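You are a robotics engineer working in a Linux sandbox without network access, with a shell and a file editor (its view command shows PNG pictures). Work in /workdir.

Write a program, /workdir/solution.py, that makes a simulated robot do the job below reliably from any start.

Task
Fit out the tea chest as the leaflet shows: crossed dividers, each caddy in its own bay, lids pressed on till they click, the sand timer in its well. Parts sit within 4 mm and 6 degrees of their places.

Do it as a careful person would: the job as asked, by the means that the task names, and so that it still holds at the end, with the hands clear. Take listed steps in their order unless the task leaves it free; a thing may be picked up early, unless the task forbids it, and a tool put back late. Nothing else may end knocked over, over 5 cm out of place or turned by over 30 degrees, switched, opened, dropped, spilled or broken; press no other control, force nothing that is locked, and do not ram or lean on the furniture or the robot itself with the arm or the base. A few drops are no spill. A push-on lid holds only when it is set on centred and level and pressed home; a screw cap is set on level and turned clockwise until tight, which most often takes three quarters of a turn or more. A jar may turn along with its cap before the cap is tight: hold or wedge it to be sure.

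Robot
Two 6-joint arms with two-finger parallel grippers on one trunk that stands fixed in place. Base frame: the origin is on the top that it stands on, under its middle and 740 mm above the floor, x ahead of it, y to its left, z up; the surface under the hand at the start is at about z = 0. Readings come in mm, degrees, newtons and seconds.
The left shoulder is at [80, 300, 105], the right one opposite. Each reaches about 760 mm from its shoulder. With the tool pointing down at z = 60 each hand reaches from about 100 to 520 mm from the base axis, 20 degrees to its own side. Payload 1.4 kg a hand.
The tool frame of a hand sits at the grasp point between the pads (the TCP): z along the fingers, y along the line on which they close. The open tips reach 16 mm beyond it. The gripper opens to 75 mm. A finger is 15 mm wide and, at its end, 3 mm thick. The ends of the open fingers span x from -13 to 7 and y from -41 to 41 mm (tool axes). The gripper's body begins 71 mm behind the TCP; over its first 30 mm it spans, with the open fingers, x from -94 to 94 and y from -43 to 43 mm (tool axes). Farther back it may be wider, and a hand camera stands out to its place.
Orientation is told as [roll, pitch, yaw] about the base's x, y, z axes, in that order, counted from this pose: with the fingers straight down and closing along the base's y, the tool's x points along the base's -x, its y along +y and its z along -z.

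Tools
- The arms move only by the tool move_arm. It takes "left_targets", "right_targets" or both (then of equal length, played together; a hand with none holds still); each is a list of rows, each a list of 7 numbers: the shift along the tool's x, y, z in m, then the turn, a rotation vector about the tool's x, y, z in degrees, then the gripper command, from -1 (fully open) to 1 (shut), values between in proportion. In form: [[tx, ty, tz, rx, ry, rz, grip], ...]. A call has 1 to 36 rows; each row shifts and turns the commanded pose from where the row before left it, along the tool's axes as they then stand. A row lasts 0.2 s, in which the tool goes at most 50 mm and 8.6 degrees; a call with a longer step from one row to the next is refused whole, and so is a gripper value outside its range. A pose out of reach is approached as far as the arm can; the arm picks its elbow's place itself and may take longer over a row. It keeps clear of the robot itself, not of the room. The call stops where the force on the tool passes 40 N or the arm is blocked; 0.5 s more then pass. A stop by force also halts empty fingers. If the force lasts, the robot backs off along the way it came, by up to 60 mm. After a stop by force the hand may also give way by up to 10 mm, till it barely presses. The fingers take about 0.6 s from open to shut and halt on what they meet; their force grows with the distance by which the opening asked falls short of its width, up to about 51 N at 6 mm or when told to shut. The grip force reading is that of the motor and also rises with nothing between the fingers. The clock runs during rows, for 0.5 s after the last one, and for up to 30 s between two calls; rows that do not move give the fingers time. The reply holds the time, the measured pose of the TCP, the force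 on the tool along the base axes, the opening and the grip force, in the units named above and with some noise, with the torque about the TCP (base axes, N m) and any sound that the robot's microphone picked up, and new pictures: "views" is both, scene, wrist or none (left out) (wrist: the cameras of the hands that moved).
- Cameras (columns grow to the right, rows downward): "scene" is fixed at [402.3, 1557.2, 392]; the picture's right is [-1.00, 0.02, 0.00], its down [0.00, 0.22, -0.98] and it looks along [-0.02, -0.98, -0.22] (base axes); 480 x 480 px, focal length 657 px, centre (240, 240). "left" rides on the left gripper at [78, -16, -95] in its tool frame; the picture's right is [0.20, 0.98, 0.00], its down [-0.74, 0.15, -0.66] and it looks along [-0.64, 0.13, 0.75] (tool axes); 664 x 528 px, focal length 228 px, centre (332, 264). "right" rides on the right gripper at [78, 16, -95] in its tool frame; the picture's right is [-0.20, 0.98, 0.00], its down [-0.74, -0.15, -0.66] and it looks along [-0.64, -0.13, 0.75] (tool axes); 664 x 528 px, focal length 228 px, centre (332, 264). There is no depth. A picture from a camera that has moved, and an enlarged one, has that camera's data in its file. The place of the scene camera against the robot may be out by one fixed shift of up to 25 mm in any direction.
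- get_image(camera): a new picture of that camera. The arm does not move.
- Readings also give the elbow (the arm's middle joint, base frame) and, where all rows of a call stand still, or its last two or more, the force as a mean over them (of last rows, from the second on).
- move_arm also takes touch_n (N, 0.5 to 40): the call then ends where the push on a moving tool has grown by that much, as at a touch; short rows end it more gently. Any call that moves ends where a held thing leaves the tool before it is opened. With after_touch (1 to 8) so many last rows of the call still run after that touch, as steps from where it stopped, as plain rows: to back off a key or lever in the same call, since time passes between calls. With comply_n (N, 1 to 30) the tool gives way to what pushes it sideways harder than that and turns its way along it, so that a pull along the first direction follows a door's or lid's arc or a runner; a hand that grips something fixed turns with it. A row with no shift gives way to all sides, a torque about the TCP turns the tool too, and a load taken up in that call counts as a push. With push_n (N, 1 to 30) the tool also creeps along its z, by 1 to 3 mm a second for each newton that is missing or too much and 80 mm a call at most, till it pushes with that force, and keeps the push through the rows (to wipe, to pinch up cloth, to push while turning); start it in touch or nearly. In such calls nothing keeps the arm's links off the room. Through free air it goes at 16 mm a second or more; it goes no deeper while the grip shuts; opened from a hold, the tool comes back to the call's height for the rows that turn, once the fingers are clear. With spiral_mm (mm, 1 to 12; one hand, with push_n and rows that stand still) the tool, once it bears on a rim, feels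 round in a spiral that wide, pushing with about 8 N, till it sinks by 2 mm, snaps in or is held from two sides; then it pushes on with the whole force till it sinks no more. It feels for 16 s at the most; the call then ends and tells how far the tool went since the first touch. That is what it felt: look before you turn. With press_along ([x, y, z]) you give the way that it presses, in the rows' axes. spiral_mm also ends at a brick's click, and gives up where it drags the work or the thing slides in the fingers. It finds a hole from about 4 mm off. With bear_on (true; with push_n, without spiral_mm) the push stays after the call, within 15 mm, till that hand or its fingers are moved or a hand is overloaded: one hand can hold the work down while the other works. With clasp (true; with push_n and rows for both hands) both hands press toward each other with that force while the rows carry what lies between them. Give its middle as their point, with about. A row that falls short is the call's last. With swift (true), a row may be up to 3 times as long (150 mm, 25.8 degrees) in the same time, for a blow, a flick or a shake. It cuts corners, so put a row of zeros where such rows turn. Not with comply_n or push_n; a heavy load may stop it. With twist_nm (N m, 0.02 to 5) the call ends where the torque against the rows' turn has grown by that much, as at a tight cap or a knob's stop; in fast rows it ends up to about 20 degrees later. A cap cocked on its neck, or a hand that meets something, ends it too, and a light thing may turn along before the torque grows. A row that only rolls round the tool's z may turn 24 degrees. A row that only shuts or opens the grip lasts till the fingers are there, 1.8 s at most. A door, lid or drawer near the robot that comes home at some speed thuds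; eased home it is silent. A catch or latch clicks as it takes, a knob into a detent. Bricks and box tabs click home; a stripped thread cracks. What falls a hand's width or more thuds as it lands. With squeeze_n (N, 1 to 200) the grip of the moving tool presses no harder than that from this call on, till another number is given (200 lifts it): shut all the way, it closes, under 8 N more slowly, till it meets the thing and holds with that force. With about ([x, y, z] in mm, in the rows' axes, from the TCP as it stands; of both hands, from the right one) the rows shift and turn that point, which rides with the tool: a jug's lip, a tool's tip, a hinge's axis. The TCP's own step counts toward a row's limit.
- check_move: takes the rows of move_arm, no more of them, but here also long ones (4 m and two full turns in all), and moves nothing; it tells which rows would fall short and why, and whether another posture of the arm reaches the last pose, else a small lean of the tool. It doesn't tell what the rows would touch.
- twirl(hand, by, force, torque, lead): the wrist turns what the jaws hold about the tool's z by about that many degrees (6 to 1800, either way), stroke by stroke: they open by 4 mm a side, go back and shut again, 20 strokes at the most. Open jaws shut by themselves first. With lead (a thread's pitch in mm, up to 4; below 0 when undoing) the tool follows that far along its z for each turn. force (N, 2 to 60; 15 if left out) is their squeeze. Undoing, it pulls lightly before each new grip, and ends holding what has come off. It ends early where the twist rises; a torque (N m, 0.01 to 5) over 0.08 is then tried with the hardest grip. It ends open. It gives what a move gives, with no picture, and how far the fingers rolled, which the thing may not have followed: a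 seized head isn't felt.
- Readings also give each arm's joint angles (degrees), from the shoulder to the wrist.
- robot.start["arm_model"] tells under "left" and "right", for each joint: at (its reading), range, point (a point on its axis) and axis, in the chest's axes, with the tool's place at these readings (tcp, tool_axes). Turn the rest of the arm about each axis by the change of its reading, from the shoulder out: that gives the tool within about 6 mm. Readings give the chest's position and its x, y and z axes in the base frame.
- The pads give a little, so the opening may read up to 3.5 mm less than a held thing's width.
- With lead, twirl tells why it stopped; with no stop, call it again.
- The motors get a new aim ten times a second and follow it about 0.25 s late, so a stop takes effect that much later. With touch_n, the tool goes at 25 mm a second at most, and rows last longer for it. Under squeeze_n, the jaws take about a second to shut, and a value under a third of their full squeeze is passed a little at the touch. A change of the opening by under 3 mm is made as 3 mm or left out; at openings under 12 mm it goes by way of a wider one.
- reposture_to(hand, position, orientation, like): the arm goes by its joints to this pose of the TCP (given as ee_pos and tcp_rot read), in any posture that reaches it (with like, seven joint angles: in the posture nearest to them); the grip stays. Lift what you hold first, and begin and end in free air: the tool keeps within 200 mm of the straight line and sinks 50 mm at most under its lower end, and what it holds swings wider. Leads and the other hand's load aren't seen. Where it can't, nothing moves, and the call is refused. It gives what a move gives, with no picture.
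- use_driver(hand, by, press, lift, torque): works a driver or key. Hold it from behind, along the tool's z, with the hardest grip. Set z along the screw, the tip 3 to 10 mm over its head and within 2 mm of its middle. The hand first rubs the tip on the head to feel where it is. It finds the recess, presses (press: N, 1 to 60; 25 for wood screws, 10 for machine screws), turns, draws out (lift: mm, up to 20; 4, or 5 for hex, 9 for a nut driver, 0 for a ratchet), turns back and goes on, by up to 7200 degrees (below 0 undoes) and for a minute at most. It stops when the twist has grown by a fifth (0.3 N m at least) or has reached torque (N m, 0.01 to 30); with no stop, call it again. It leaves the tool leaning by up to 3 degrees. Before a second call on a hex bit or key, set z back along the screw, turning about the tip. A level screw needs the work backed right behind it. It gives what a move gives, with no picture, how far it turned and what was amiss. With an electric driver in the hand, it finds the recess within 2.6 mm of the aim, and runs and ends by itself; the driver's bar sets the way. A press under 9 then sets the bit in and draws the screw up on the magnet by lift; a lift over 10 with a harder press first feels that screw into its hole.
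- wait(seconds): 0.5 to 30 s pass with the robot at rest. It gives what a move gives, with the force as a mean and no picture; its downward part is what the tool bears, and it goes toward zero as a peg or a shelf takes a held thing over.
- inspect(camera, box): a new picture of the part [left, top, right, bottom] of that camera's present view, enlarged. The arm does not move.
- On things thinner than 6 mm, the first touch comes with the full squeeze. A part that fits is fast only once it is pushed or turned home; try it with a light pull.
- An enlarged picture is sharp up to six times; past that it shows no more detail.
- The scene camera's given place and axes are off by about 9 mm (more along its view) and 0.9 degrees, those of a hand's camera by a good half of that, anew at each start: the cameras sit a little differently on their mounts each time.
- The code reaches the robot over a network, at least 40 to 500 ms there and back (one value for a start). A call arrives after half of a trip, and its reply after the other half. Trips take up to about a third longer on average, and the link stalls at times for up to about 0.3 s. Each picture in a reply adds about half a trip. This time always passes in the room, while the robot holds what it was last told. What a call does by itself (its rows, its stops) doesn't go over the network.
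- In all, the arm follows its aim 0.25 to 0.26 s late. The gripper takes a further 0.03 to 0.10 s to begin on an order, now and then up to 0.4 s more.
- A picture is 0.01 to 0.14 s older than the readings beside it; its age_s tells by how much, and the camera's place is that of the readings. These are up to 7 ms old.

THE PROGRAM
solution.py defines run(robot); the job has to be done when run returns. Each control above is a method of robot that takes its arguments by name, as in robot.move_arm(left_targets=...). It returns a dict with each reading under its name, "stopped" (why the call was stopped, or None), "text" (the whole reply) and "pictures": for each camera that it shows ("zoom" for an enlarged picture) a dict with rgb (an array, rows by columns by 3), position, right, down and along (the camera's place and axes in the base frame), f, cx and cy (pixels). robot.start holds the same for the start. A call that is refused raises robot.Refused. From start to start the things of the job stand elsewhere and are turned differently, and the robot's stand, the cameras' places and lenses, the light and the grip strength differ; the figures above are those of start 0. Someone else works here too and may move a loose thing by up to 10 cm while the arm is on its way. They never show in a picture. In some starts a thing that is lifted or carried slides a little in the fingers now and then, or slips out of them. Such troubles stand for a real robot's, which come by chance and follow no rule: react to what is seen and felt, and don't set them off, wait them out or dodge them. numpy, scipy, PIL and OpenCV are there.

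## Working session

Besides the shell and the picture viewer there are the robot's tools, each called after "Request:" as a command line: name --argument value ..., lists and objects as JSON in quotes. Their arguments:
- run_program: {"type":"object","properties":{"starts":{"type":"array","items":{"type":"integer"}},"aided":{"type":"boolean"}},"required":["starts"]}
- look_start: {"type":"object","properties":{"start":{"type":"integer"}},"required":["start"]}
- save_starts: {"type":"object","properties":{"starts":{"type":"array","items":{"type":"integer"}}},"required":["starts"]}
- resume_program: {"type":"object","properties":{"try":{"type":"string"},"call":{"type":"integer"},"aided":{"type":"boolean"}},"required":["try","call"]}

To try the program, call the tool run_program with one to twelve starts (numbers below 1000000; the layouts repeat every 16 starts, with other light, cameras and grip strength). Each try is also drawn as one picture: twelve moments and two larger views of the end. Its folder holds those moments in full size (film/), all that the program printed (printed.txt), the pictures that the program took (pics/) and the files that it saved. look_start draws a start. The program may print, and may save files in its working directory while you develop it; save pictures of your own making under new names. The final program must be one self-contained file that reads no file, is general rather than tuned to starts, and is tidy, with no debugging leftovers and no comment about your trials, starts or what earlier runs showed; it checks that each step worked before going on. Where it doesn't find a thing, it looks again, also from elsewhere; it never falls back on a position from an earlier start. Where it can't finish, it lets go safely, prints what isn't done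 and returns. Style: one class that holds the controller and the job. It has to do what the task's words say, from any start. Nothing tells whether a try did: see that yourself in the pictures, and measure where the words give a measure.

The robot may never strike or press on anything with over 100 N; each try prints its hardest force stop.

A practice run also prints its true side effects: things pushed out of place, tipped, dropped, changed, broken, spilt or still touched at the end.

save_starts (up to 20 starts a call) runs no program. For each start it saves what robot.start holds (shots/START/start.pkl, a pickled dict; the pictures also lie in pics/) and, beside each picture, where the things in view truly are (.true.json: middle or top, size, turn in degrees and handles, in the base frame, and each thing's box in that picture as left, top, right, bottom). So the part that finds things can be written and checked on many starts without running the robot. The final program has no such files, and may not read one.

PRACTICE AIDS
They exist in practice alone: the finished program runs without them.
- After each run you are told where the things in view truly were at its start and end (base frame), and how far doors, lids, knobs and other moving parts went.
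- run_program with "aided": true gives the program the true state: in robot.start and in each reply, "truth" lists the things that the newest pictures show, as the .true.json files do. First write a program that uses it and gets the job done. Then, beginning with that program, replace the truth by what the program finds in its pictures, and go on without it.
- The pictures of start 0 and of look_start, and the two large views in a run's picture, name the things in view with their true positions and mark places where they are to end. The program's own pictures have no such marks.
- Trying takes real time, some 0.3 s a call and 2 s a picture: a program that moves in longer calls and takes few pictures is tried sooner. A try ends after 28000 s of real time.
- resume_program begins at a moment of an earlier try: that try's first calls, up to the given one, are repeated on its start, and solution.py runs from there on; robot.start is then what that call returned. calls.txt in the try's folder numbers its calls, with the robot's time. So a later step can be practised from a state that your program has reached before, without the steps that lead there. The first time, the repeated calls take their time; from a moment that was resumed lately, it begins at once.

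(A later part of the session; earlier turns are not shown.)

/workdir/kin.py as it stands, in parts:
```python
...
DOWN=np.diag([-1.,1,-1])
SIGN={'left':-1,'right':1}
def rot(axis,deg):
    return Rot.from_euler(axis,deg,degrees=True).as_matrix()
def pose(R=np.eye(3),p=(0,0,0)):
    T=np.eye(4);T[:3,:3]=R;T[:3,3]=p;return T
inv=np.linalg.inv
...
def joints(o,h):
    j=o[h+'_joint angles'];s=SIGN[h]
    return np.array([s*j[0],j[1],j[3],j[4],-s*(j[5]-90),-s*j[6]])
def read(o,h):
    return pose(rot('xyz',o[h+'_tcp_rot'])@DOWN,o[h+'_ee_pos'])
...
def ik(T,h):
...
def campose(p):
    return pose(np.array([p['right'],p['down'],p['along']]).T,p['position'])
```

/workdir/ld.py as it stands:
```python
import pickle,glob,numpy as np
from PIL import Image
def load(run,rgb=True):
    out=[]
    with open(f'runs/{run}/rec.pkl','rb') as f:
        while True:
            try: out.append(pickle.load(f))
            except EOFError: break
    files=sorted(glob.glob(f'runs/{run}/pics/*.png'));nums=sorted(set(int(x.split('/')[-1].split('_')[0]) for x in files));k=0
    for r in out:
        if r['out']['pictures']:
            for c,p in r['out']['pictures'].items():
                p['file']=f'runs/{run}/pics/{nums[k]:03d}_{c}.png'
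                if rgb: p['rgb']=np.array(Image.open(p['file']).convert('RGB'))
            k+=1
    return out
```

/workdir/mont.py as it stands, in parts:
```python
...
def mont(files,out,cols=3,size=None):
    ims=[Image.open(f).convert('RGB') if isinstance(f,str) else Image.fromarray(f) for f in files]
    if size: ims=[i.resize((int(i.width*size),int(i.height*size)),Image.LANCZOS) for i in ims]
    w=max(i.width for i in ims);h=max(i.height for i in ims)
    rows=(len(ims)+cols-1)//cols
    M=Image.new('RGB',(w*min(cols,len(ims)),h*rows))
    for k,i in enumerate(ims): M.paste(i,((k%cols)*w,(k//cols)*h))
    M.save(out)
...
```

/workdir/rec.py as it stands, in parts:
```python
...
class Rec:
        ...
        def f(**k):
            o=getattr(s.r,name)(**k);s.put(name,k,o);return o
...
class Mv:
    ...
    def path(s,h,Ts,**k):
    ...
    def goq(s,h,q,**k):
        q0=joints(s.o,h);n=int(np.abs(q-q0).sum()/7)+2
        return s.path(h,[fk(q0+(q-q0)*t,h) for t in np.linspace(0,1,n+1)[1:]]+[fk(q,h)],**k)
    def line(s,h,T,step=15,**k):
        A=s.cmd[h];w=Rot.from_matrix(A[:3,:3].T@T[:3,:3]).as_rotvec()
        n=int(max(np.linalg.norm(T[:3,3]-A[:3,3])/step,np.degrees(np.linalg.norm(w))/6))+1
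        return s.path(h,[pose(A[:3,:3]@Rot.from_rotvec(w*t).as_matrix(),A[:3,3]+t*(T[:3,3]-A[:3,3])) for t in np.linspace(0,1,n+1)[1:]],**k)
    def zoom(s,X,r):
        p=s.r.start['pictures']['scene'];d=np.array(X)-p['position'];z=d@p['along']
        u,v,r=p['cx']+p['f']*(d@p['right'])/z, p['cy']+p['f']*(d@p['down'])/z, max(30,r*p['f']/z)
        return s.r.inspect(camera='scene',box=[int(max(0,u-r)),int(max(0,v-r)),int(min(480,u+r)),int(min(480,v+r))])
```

View /workdir/v/a.png

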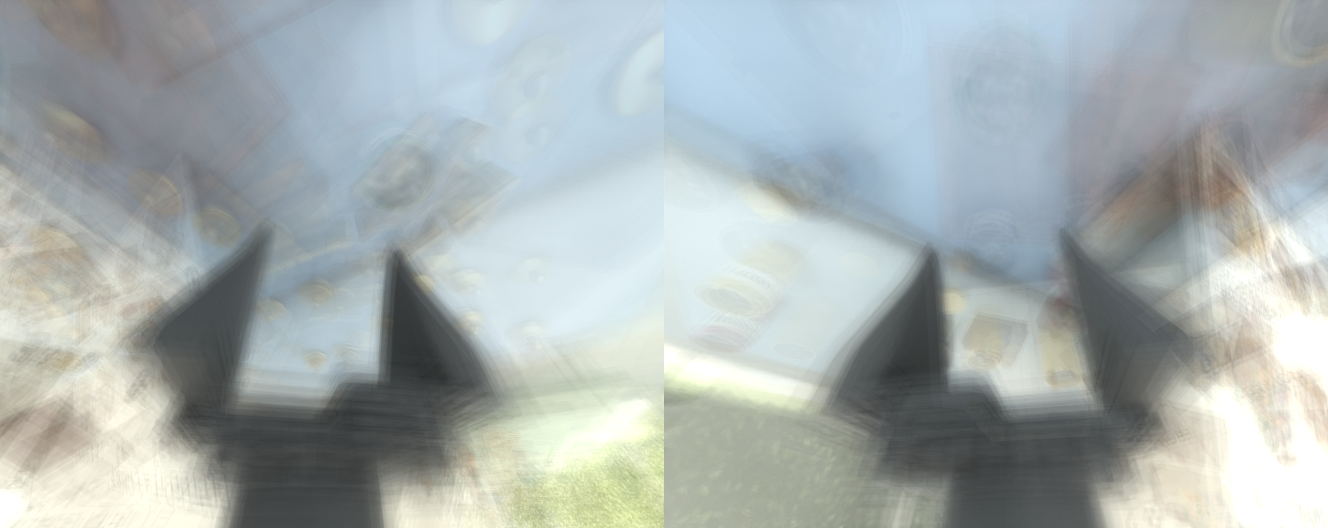

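View /workdir/v/b.png

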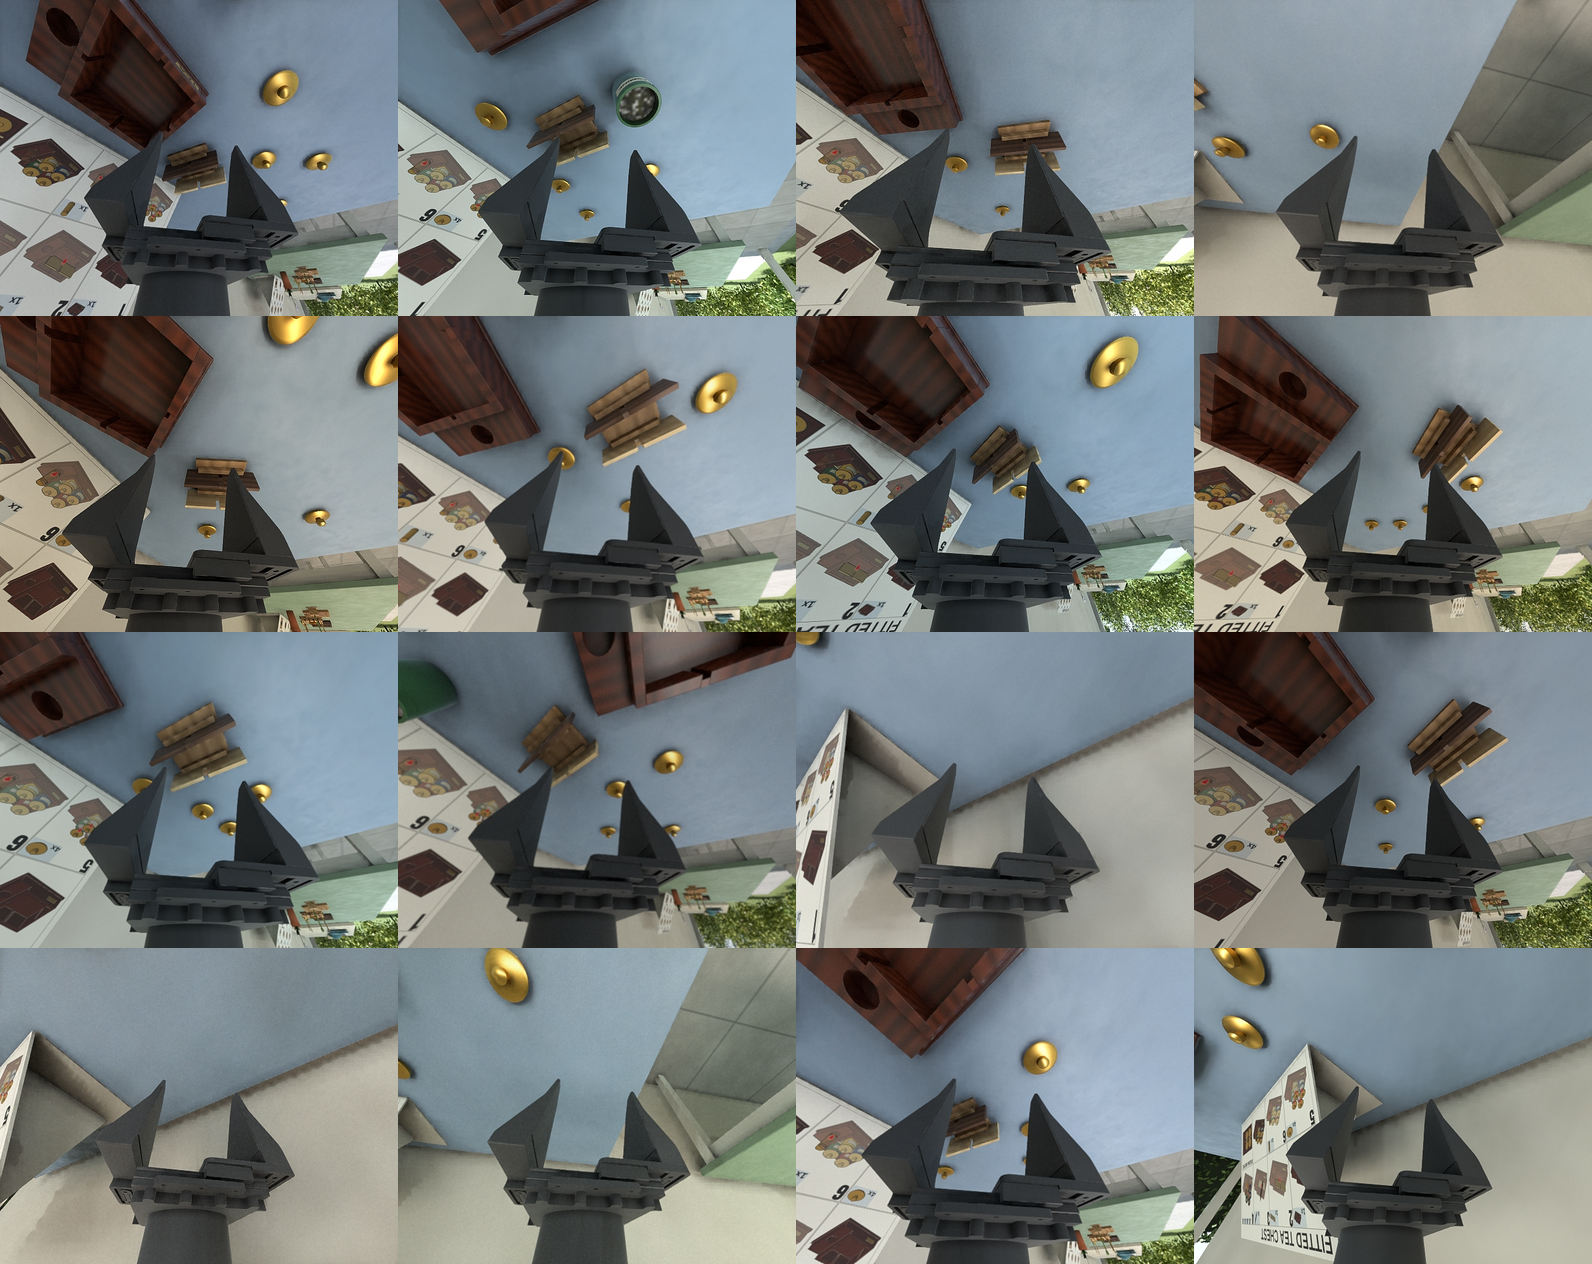

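```bash
cd /workdir && cat > e2.py <<'E'
def run(robot):
    robot=Rec(robot);m=Mv(robot)
    m.goq('right',np.array([-20,-30,110,80,0,0.]))
    for a in (0,90):
        T=pose(rot('z',a)@DOWN,(300,450,120))
        m.goq('left',ik(T,'left'))
        m.zoom(T[:3,3]+(0,0,130),170)
        m.zoom(T[:3,3]+(-30*(a==0),0,55),85)
    m.g['left']=1;m.path('left',[T]*3);m.zoom(T[:3,3]+(0,0,55),85)
    m.g['left']=-1
    m.goq('left',np.array([20,-30,110,80,0,0.]))
    m.zoom((136,-17,39),50)
    for h in SIGN:
        for g in (-1,0,.84):
            m.g[h]=g;m.path(h,[m.cmd[h]]*3)
            robot.inspect(camera=h,box=[222,200,442,375])
E
cat kin.py rec.py e2.py > solution.py
```

```text
(no output)
```

Request:
run_program --starts '[0]' --aided true

```text
start 0: the program ran to its end; ended at 29 s after 23 calls; force stops 0; side effects: none; picture: runs/007_start0/film.png
truly, at the start (base frame, mm): tea chest middle [379.0, 189.0, 26.0], turned -127.0 degrees; pale divider middle [559.0, 328.0, 30.0], turned -56.0 degrees; dark divider middle [516.0, 299.0, 30.0], turned -56.0 degrees; tea caddy middle [247.0, 308.0, 37.0], turned -170.0 degrees; tea caddy middle [174.0, 206.0, 37.0], turned 58.0 degrees; tea caddy middle [267.0, -2.0, 37.0], turned -145.0 degrees; tea caddy middle [213.0, 93.0, 37.0], turned 163.0 degrees; sand timer middle [136.0, -17.0, 39.0], turned 28.0 degrees; caddy lid middle [349.0, 409.0, 14.0], turned -52.0 degrees; caddy lid middle [642.0, 593.0, 14.0], turned 68.0 degrees; caddy lid middle [486.0, 459.0, 14.0], turned 160.0 degrees; caddy lid middle [465.0, 578.0, 14.0], turned -58.0 degrees; divider stand middle [537.0, 314.0, 10.0], turned -146.0 degrees; leaflet middle [603.0, 70.0, 133.0], turned -124.0 degrees
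truly, at the end (base frame, mm): tea chest middle [379.0, 189.0, 26.0], turned -127.0 degrees; pale divider middle [559.0, 328.0, 30.0], turned -56.0 degrees; dark divider middle [516.0, 299.0, 30.0], turned -56.0 degrees; tea caddy middle [247.0, 308.0, 37.0], turned -170.0 degrees; tea caddy middle [174.0, 206.0, 37.0], turned 58.0 degrees; tea caddy middle [267.0, -2.0, 37.0], turned -145.0 degrees; tea caddy middle [213.0, 93.0, 37.0], turned 163.0 degrees; sand timer middle [136.0, -17.0, 39.0], turned 28.0 degrees; caddy lid middle [349.0, 409.0, 14.0], turned -52.0 degrees; caddy lid middle [642.0, 593.0, 14.0], turned 68.0 degrees; caddy lid middle [486.0, 459.0, 14.0], turned 160.0 degrees; caddy lid middle [465.0, 578.0, 14.0], turned -58.0 degrees; divider stand middle [537.0, 314.0, 10.0], turned -146.0 degrees
```

```bash
cd /workdir && python3 - <<'E'
from ld import *;from kin import *;from mont import mont
import cv2
L=load('007_start0');ims=[];last=None
for r in L:
    if 'clock' in r['out']: last=r['out']
    if r['name']=='inspect':
        p=r['out']['pictures']['zoom'];im=p['rgb']
        if r['args']['camera']=='scene' and len(ims)<5:
            T=read(last,'left');k=len(ims);ax=0 if k<2 else 1
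            s=0.6 if k in(0,2) else 0.3
            u,v=np.meshgrid((np.arange(600)-300)*s+(30 if k==1 else 0),(np.arange(600)-600)*s+30)
            X=T[:3,3]+u[...,None]*T[:3,ax]+v[...,None]*T[:3,2]-p['position'];z=X@p['along']
            im=cv2.remap(im,(p['cx']+p['f']*(X@p['right'])/z).astype('f4'),(p['cy']+p['f']*(X@p['down'])/z).astype('f4'),cv2.INTER_CUBIC)
            im=(255*(im/255)**.7).astype('u1');g=im.copy()
            st=40 if s>.5 else 20
            for t in range(-320,321,st):
                j=int((t-u[0,0])/s);cv2.line(g,(j,0),(j,600),(255,255,0),1);cv2.putText(g,str(t),(j,595),0,.4,(255,0,0))
                j=int((t-v[0,0])/s);cv2.line(g,(0,j),(600,j),(255,255,0),1);cv2.putText(g,str(t),(0,j),0,.4,(255,0,0))
            im=cv2.addWeighted(im,.4,g,.6,0)
        else: print(last['left_opening'],last['right_opening'])
        ims.append(im)
mont(ims[:6],'v/a.png',3);mont(ims[6:],'v/b.png',3,.8)
E
```

```text
75.0 75.0
75.0 75.0
37.8 75.0
5.6 75.0
5.6 75.0
5.6 38.1
5.6 5.9
```

View /workdir/v/a.png

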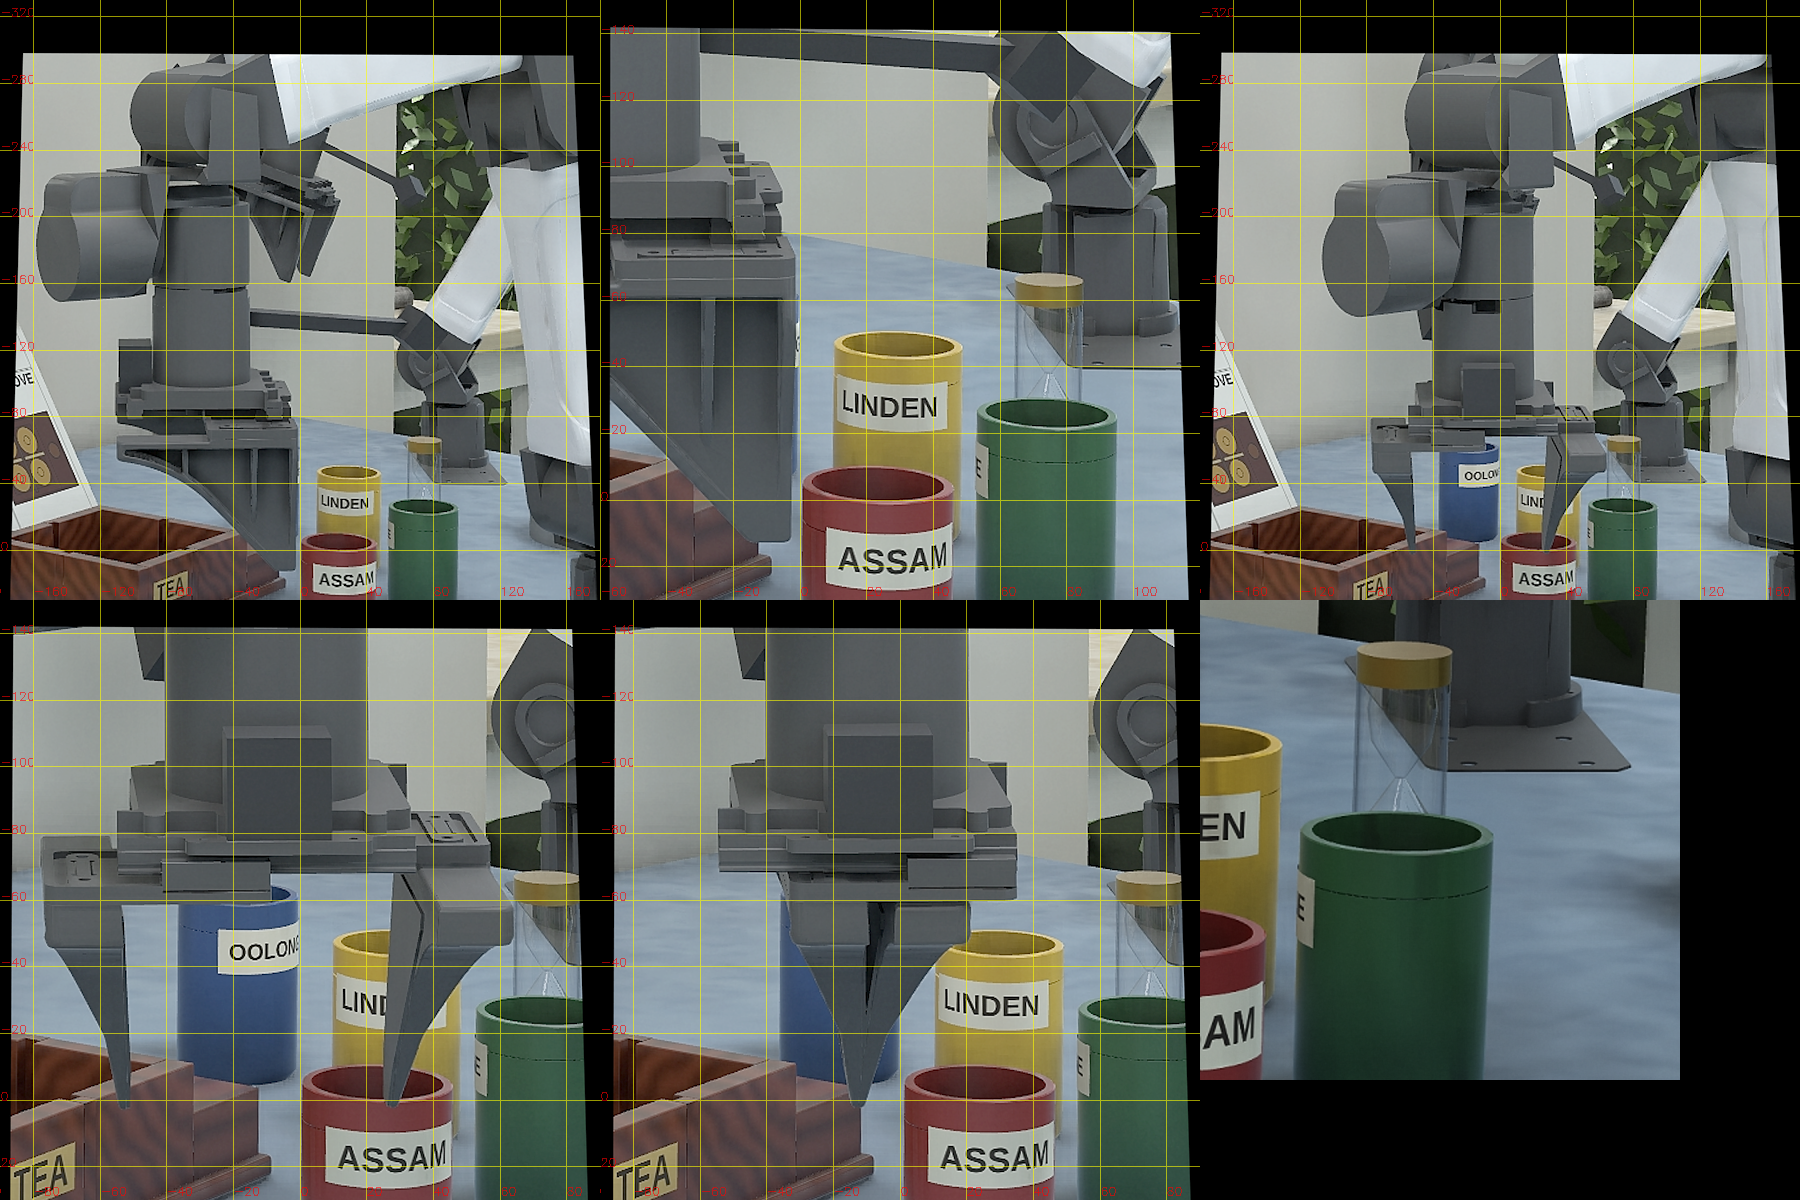

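View /workdir/v/b.png

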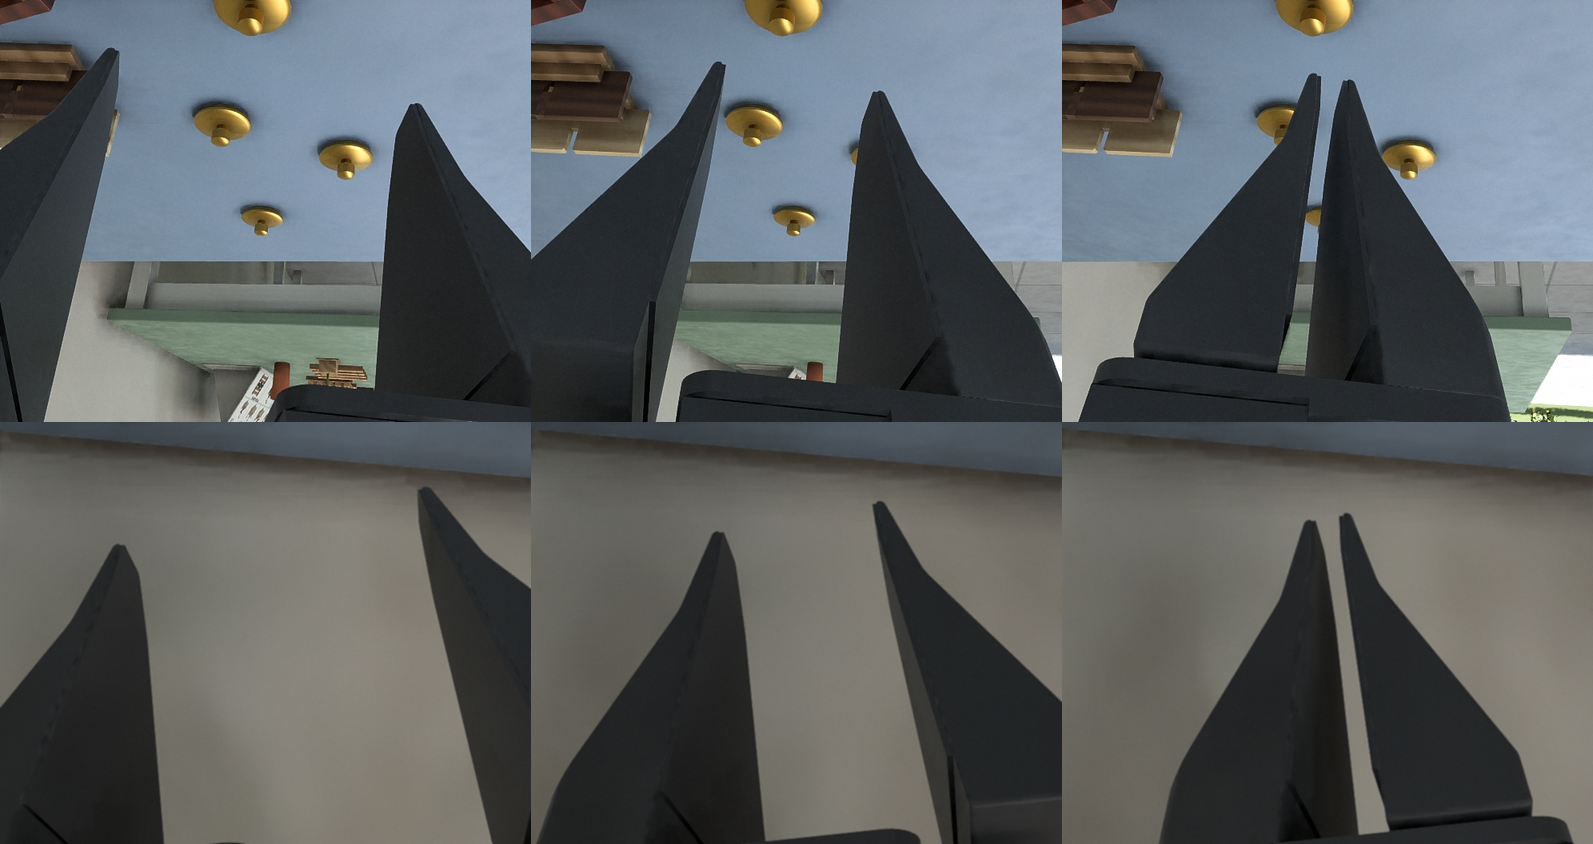

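```bash
cd /workdir && cat > vis0.py <<'E'
import cv2
from scipy import ndimage as ndi
from kin import *
def exp6(x): return pose(Rot.from_rotvec(x[3:]).as_matrix(),x[:3])
def log6(T): return np.r_[T[:3,3],Rot.from_matrix(T[:3,:3]).as_rotvec()]
def app(T,P): return np.asarray(P)@T[:3,:3].T+T[:3,3]
def proj(p,C): return p['f']*C[...,:2]/np.maximum(C[...,2:],1)+(p['cx']-.5,p['cy']-.5)
def seg(a,b,n):
    a,b=np.array(a,float),np.array(b,float);t=(np.arange(n)+.5)/n
    return np.hstack([a+t[:,None]*(b-a),np.tile((b-a)/n,(n,1))])
def ring(r,z,n,x=0):
    a=np.arange(n)*2*np.pi/n
    return np.c_[x+r*np.cos(a),r*np.sin(a),z+0*a,-np.sin(a)*2*np.pi*r/n,np.cos(a)*2*np.pi*r/n,0*a]
def hit_boxes(B,o,D):
    with np.errstate(all='ignore'):
        t=(B[None]-o)/D[:,None,None,:]
    a=t.min(2).max(2);b=t.max(2).min(2)
    return np.where((a<b)&(b>0),a,np.inf).min(1)
CG=dict(o=69,i=56,H=52,e=114,h=34,wx=91,wr=15,g=3.6,gd=61,p=2,pz=5.5)
def chest(g):
    o,i,H,e,h,w,d=g['o'],g['i'],52,g['e'],g['h'],g['g'],g['gd'];S=[];tag=[]
    def add(t,s): S.append(s);tag.extend([t]*len(s))
    B=[]
    for k in range(4):
        R=rot('z',90*k);f=lambda s:np.hstack([s[:,:3]@R.T,s[:,3:]@R.T])
        add('o',f(seg((o,-o,H),(o,o,H),20)))
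        for s in(-1,1):
            add('i',f(seg((i,s*(w+3),H),(i,s*i,H),7)))
            add('g',f(seg((i,s*w,14),(i,s*w,H-5),4)))
        add('gd',f(seg((d,-2,H),(d,2,H),1)))
        add('v',f(seg((o,o,10 if k in(1,2) else h),(o,o,H),4)))
        b=np.array([(i,-o,0),(o,o,H)])@R.T;B.append([b.min(0),b.max(0)])
    add('e',seg((e,-o,h),(e,o,h),20))
    p,z=g['p'],g['pz']
    for s in(-1,1):
        add('h',seg((o,s*o,h),(e,s*o,h),6));add('v',seg((e,s*o,10),(e,s*o,h),3))
        add('p',seg((-o,s*(o+p),z),(e,s*(o+p),z),20))
    add('p',seg((-o-p,-o,z),(-o-p,o,z),15));add('p',seg((e+p,-o,z),(e+p,o,z),15))
    add('w',ring(g['wr'],h,20,g['wx']))
    B+=[[(o,-o,0),(e,o,h)],[(-o-p,-o-p,0),(e+p,o+p,z)]]
    return np.vstack(S),np.array(B,float)+np.array([.2,-.2])[:,None],np.array(tag)
def scan(img,uv,t,R,sig=1.,pol=None):
    L=np.linalg.norm(t,axis=1,keepdims=True);n=np.c_[-t[:,1],t[:,0]]/L
    s=np.arange(-R-3,R+3.1,.5)
    G=uv[:,None,None]+s[None,:,None,None]*n[:,None,None]+np.linspace(-.35,.35,5)[None,None,:,None]*t[:,None,None]
    G=G.reshape(len(uv),-1,2).astype('f4')
    P=cv2.remap(img,G[...,0],G[...,1],cv2.INTER_LINEAR,borderMode=cv2.BORDER_REPLICATE).reshape(len(uv),len(s),5,-1).mean(2)
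    g=ndi.gaussian_filter1d(P,2*sig,axis=1,order=1)*2
    m=np.linalg.norm(g,axis=2) if pol is None else g[...,0]*pol[:,None]
    pk=(m[:,1:-1]>m[:,:-2])&(m[:,1:-1]>=m[:,2:])&(np.abs(s[1:-1])<=R)
    k=(m[:,1:-1]*pk*np.exp(-(s[1:-1]/R)**2)).argmax(1)+1;r=np.arange(len(k))
    a,b,c=m[r,k-1],m[r,k],m[r,k+1]
    d=s[k]+.5*.5*(a-c)/np.minimum(a-2*b+c,-1e-9)*pk[r,k-1]
    return uv+d[:,None]*n,n,b*pk[r,k-1]
def measure(p,Z,S,B,R,coarse):
    eye=inv(Z)[:3,3];D=S[:,:3]-eye
    uv=proj(p,app(Z,S[:,:3]));t=proj(p,app(Z,S[:,:3]+S[:,3:]/2))-proj(p,app(Z,S[:,:3]-S[:,3:]/2))
    H,W=p['rgb'].shape[:2]
    ok=(hit_boxes(B,eye,D)>.995)&(uv>3).all(1)&(uv<(W-4,H-4)).all(1)
    if p['f']<300: ok&=uv[:,1]<215+np.maximum(0,np.abs(uv[:,0]-332)-80)
    img=p['rgb'].astype('f4');pol=None
    if coarse:
        N=np.cross(D,S[:,3:]);N/=np.linalg.norm(N,axis=1,keepdims=True)
        pol=np.isfinite(hit_boxes(B,eye,D+N))*1.-np.isfinite(hit_boxes(B,eye,D-N));ok&=pol!=0;pol=pol[ok]
        img=np.clip(np.log((img[...,0]+8)/(img[...,1]+8))*3,-.3,.7)*100
    i=np.flatnonzero(ok)
    m,n,st=scan(img,uv[i],t[i],R,1+R/12,pol);k=st>2
    return i[k],m[k],n[k]
def fit(p,Z,S,B,sched=((30,1),(20,1),(10,1),(5,1),(3,0),(2,0))):
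    for R,co in sched:
        i,m,n=measure(p,Z,S,B,R,co)
        for it in range(6):
            C=app(Z,S[i,:3]);r=((m-proj(p,C))*n).sum(1)
            g=p['f']*np.c_[n,-(n*C[:,:2]).sum(1)/C[:,2]]/C[:,2:]@Z[:3,:3]
            J=np.c_[g,np.cross(S[i,:3],g)];w=1/(1+(r/(R/(1+it)))**2)**2
            A=J.T@(J*w[:,None])
            Z=Z@exp6(np.linalg.solve(A+np.diag([.002]*3+[100]*3)*R*R*co,J.T@(w*r)))
    return Z,A,(i,m,n,r)
def draw(p,Z,S,i,m,z=1):
    im=cv2.resize(p['rgb'],None,fx=z,fy=z,interpolation=cv2.INTER_CUBIC);im=(255*(im/255)**.7).astype('u1')
    for a,b in zip(proj(p,app(Z,S[i,:3]-S[i,3:]*.2)),proj(p,app(Z,S[i,:3]+S[i,3:]*.2))):
        cv2.line(im,tuple((((a+.5)*z-.5)*16).astype(int).tolist()),tuple((((b+.5)*z-.5)*16).astype(int).tolist()),(0,255,0),1,cv2.LINE_AA,4)
    return im
E
cat > t2.py <<'E'
from vis0 import *;from ld import load;from mont import mont
import pickle
from scipy.optimize import least_squares
V=[]
for run in ['003_start1','003_start12','003_start0','006_start11','006_start12','006_start0','006_start13']:
    if run[:3]=='003':
        import json;from PIL import Image;import truth
        p=json.load(open(f'runs/{run}/pics/001_zoom.json'));p['rgb']=np.array(Image.open(f'runs/{run}/pics/001_zoom.png').convert('RGB'))
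        t=truth.load(int(run[9:]))[0];V.append(dict(run=run,p=p,q=None,O=pose(rot('z',t['yaw']),t['centre'])@pose(p=(-22.5,0,-26))));continue
    L=load(run);t=L[0]['out']['truth'][0];O=pose(rot('z',t['yaw']),t['centre'])@pose(p=(-22.5,0,-26));h='left' if O[1,3]>0 else 'right';z=0
    for r in L[1:]:
        if r['tag']=='near' and not any(np.abs(r['args'][h+'_targets'][-1][:6])>1e-6): V.append(dict(run=run,p=r['out']['pictures'][h],q=joints(r['out'],h),T=read(r['out'],h),O=O,h=h,out=r['out']))
        if r['tag']=='zoom' and not z: z=1;V.append(dict(run=run,p=r['out']['pictures']['zoom'],q=None,O=O))
g=dict(CG);keys=[k for k in g if k not in 'H']
for v in V: v['Z']=inv(campose(v['p']))@v['O']
for it in range(4):
    S,B,tag=chest(g)
    for v in V:
        v['Z'],v['A'],v['m']=fit(v['p'],v['Z'],S,B,((60,1),(40,1),(30,1),(20,1),(10,1),(5,1),(5,0),(4,0)) if it==0 else ((3,0),(3,0)))
    A=0;b=0
    for v in V:
        i,m,n,r=v['m'];f=lambda S_,Z:(proj(v['p'],app(Z,S_[i,:3]))*n).sum(1)
        if np.median(abs(r))>1.2: continue
        f0=f(S,v['Z']);w=1/(1+(r/(1.5 if it<2 else .6))**2)
        Jg=np.array([(f(chest({**g,k:g[k]+.01})[0],v['Z'])-f0)/.01 for k in keys]).T*w[:,None]
        Jp=np.array([(f(S,v['Z']@exp6(e*1e-4))-f0)/1e-4 for e in np.eye(6)]).T*w[:,None]
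        Jg-=Jp@np.linalg.lstsq(Jp,Jg,rcond=None)[0];A=A+Jg.T@Jg;b=b+Jg.T@(r*w)
    A[0,0]+=1e8
    d=np.linalg.solve(A,b)
    for k,x in zip(keys,d): g[k]+=x
    print({k:round(float(x),2) for k,x in g.items()})
print(' '.join('%.2f'%np.median(abs(v['m'][3])) for v in V))
mont([draw(v['p'],v['Z'],S,*v['m'][:2],1.5) for v in [V[0],V[1],V[3],V[30]]],'v/a.png',2)
for v in V: v['p']={k:x for k,x in v['p'].items() if k!='rgb'};v.get('out',{}).pop('pictures',0)
pickle.dump(V,open('cal.pkl','wb'))
E
time python3 t2.py
```

```text
{'o': 69.0, 'i': 56.63, 'H': 52.0, 'e': 114.56, 'h': 33.88, 'wx': 91.7, 'wr': 15.13, 'g': 3.53, 'gd': 61.68, 'p': 2.38, 'pz': 5.87}
{'o': 69.0, 'i': 57.14, 'H': 52.0, 'e': 114.94, 'h': 33.78, 'wx': 92.2, 'wr': 15.23, 'g': 3.51, 'gd': 62.22, 'p': 2.86, 'pz': 6.35}
{'o': 69.0, 'i': 57.37, 'H': 52.0, 'e': 115.13, 'h': 33.68, 'wx': 92.47, 'wr': 15.28, 'g': 3.54, 'gd': 62.46, 'p': 3.32, 'pz': 6.9}
{'o': 69.0, 'i': 57.52, 'H': 52.0, 'e': 115.25, 'h': 33.63, 'wx': 92.64, 'wr': 15.31, 'g': 3.57, 'gd': 62.6, 'p': 3.65, 'pz': 7.23}
0.31 0.33 0.25 0.27 0.21 0.19 0.29 0.15 0.35 0.25 0.20 0.25 0.19 0.28 0.21 0.22 0.26 0.14 0.19 0.15 0.19 0.19 0.24 0.20 0.26 0.38 0.42 0.34 0.52 0.26 0.18 0.25 0.38 0.26 0.36 0.25 0.48 0.17 0.47 0.24 0.27 0.21 0.24 0.16 0.28 0.28 0.21 0.30 0.41 0.24 0.41 0.26 0.36 0.34 0.23 0.14 0.23 0.22 0.23 0.23 0.22 0.57 0.18 0.56 0.17 0.20 0.21 0.14 0.15 0.14 0.17 0.17 0.16 0.18 0.18 0.27 0.26 0.25 0.23 0.21 0.28 0.23 0.23 0.21 0.28 0.19 0.22 0.17 0.24 0.18 0.25 0.22 0.15 0.19 0.23 0.26 0.23 0.21 0.25 0.24 0.24 0.27 0.45
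real	0m11.154s
user	0m10.882s
sys	0m0.290s
```

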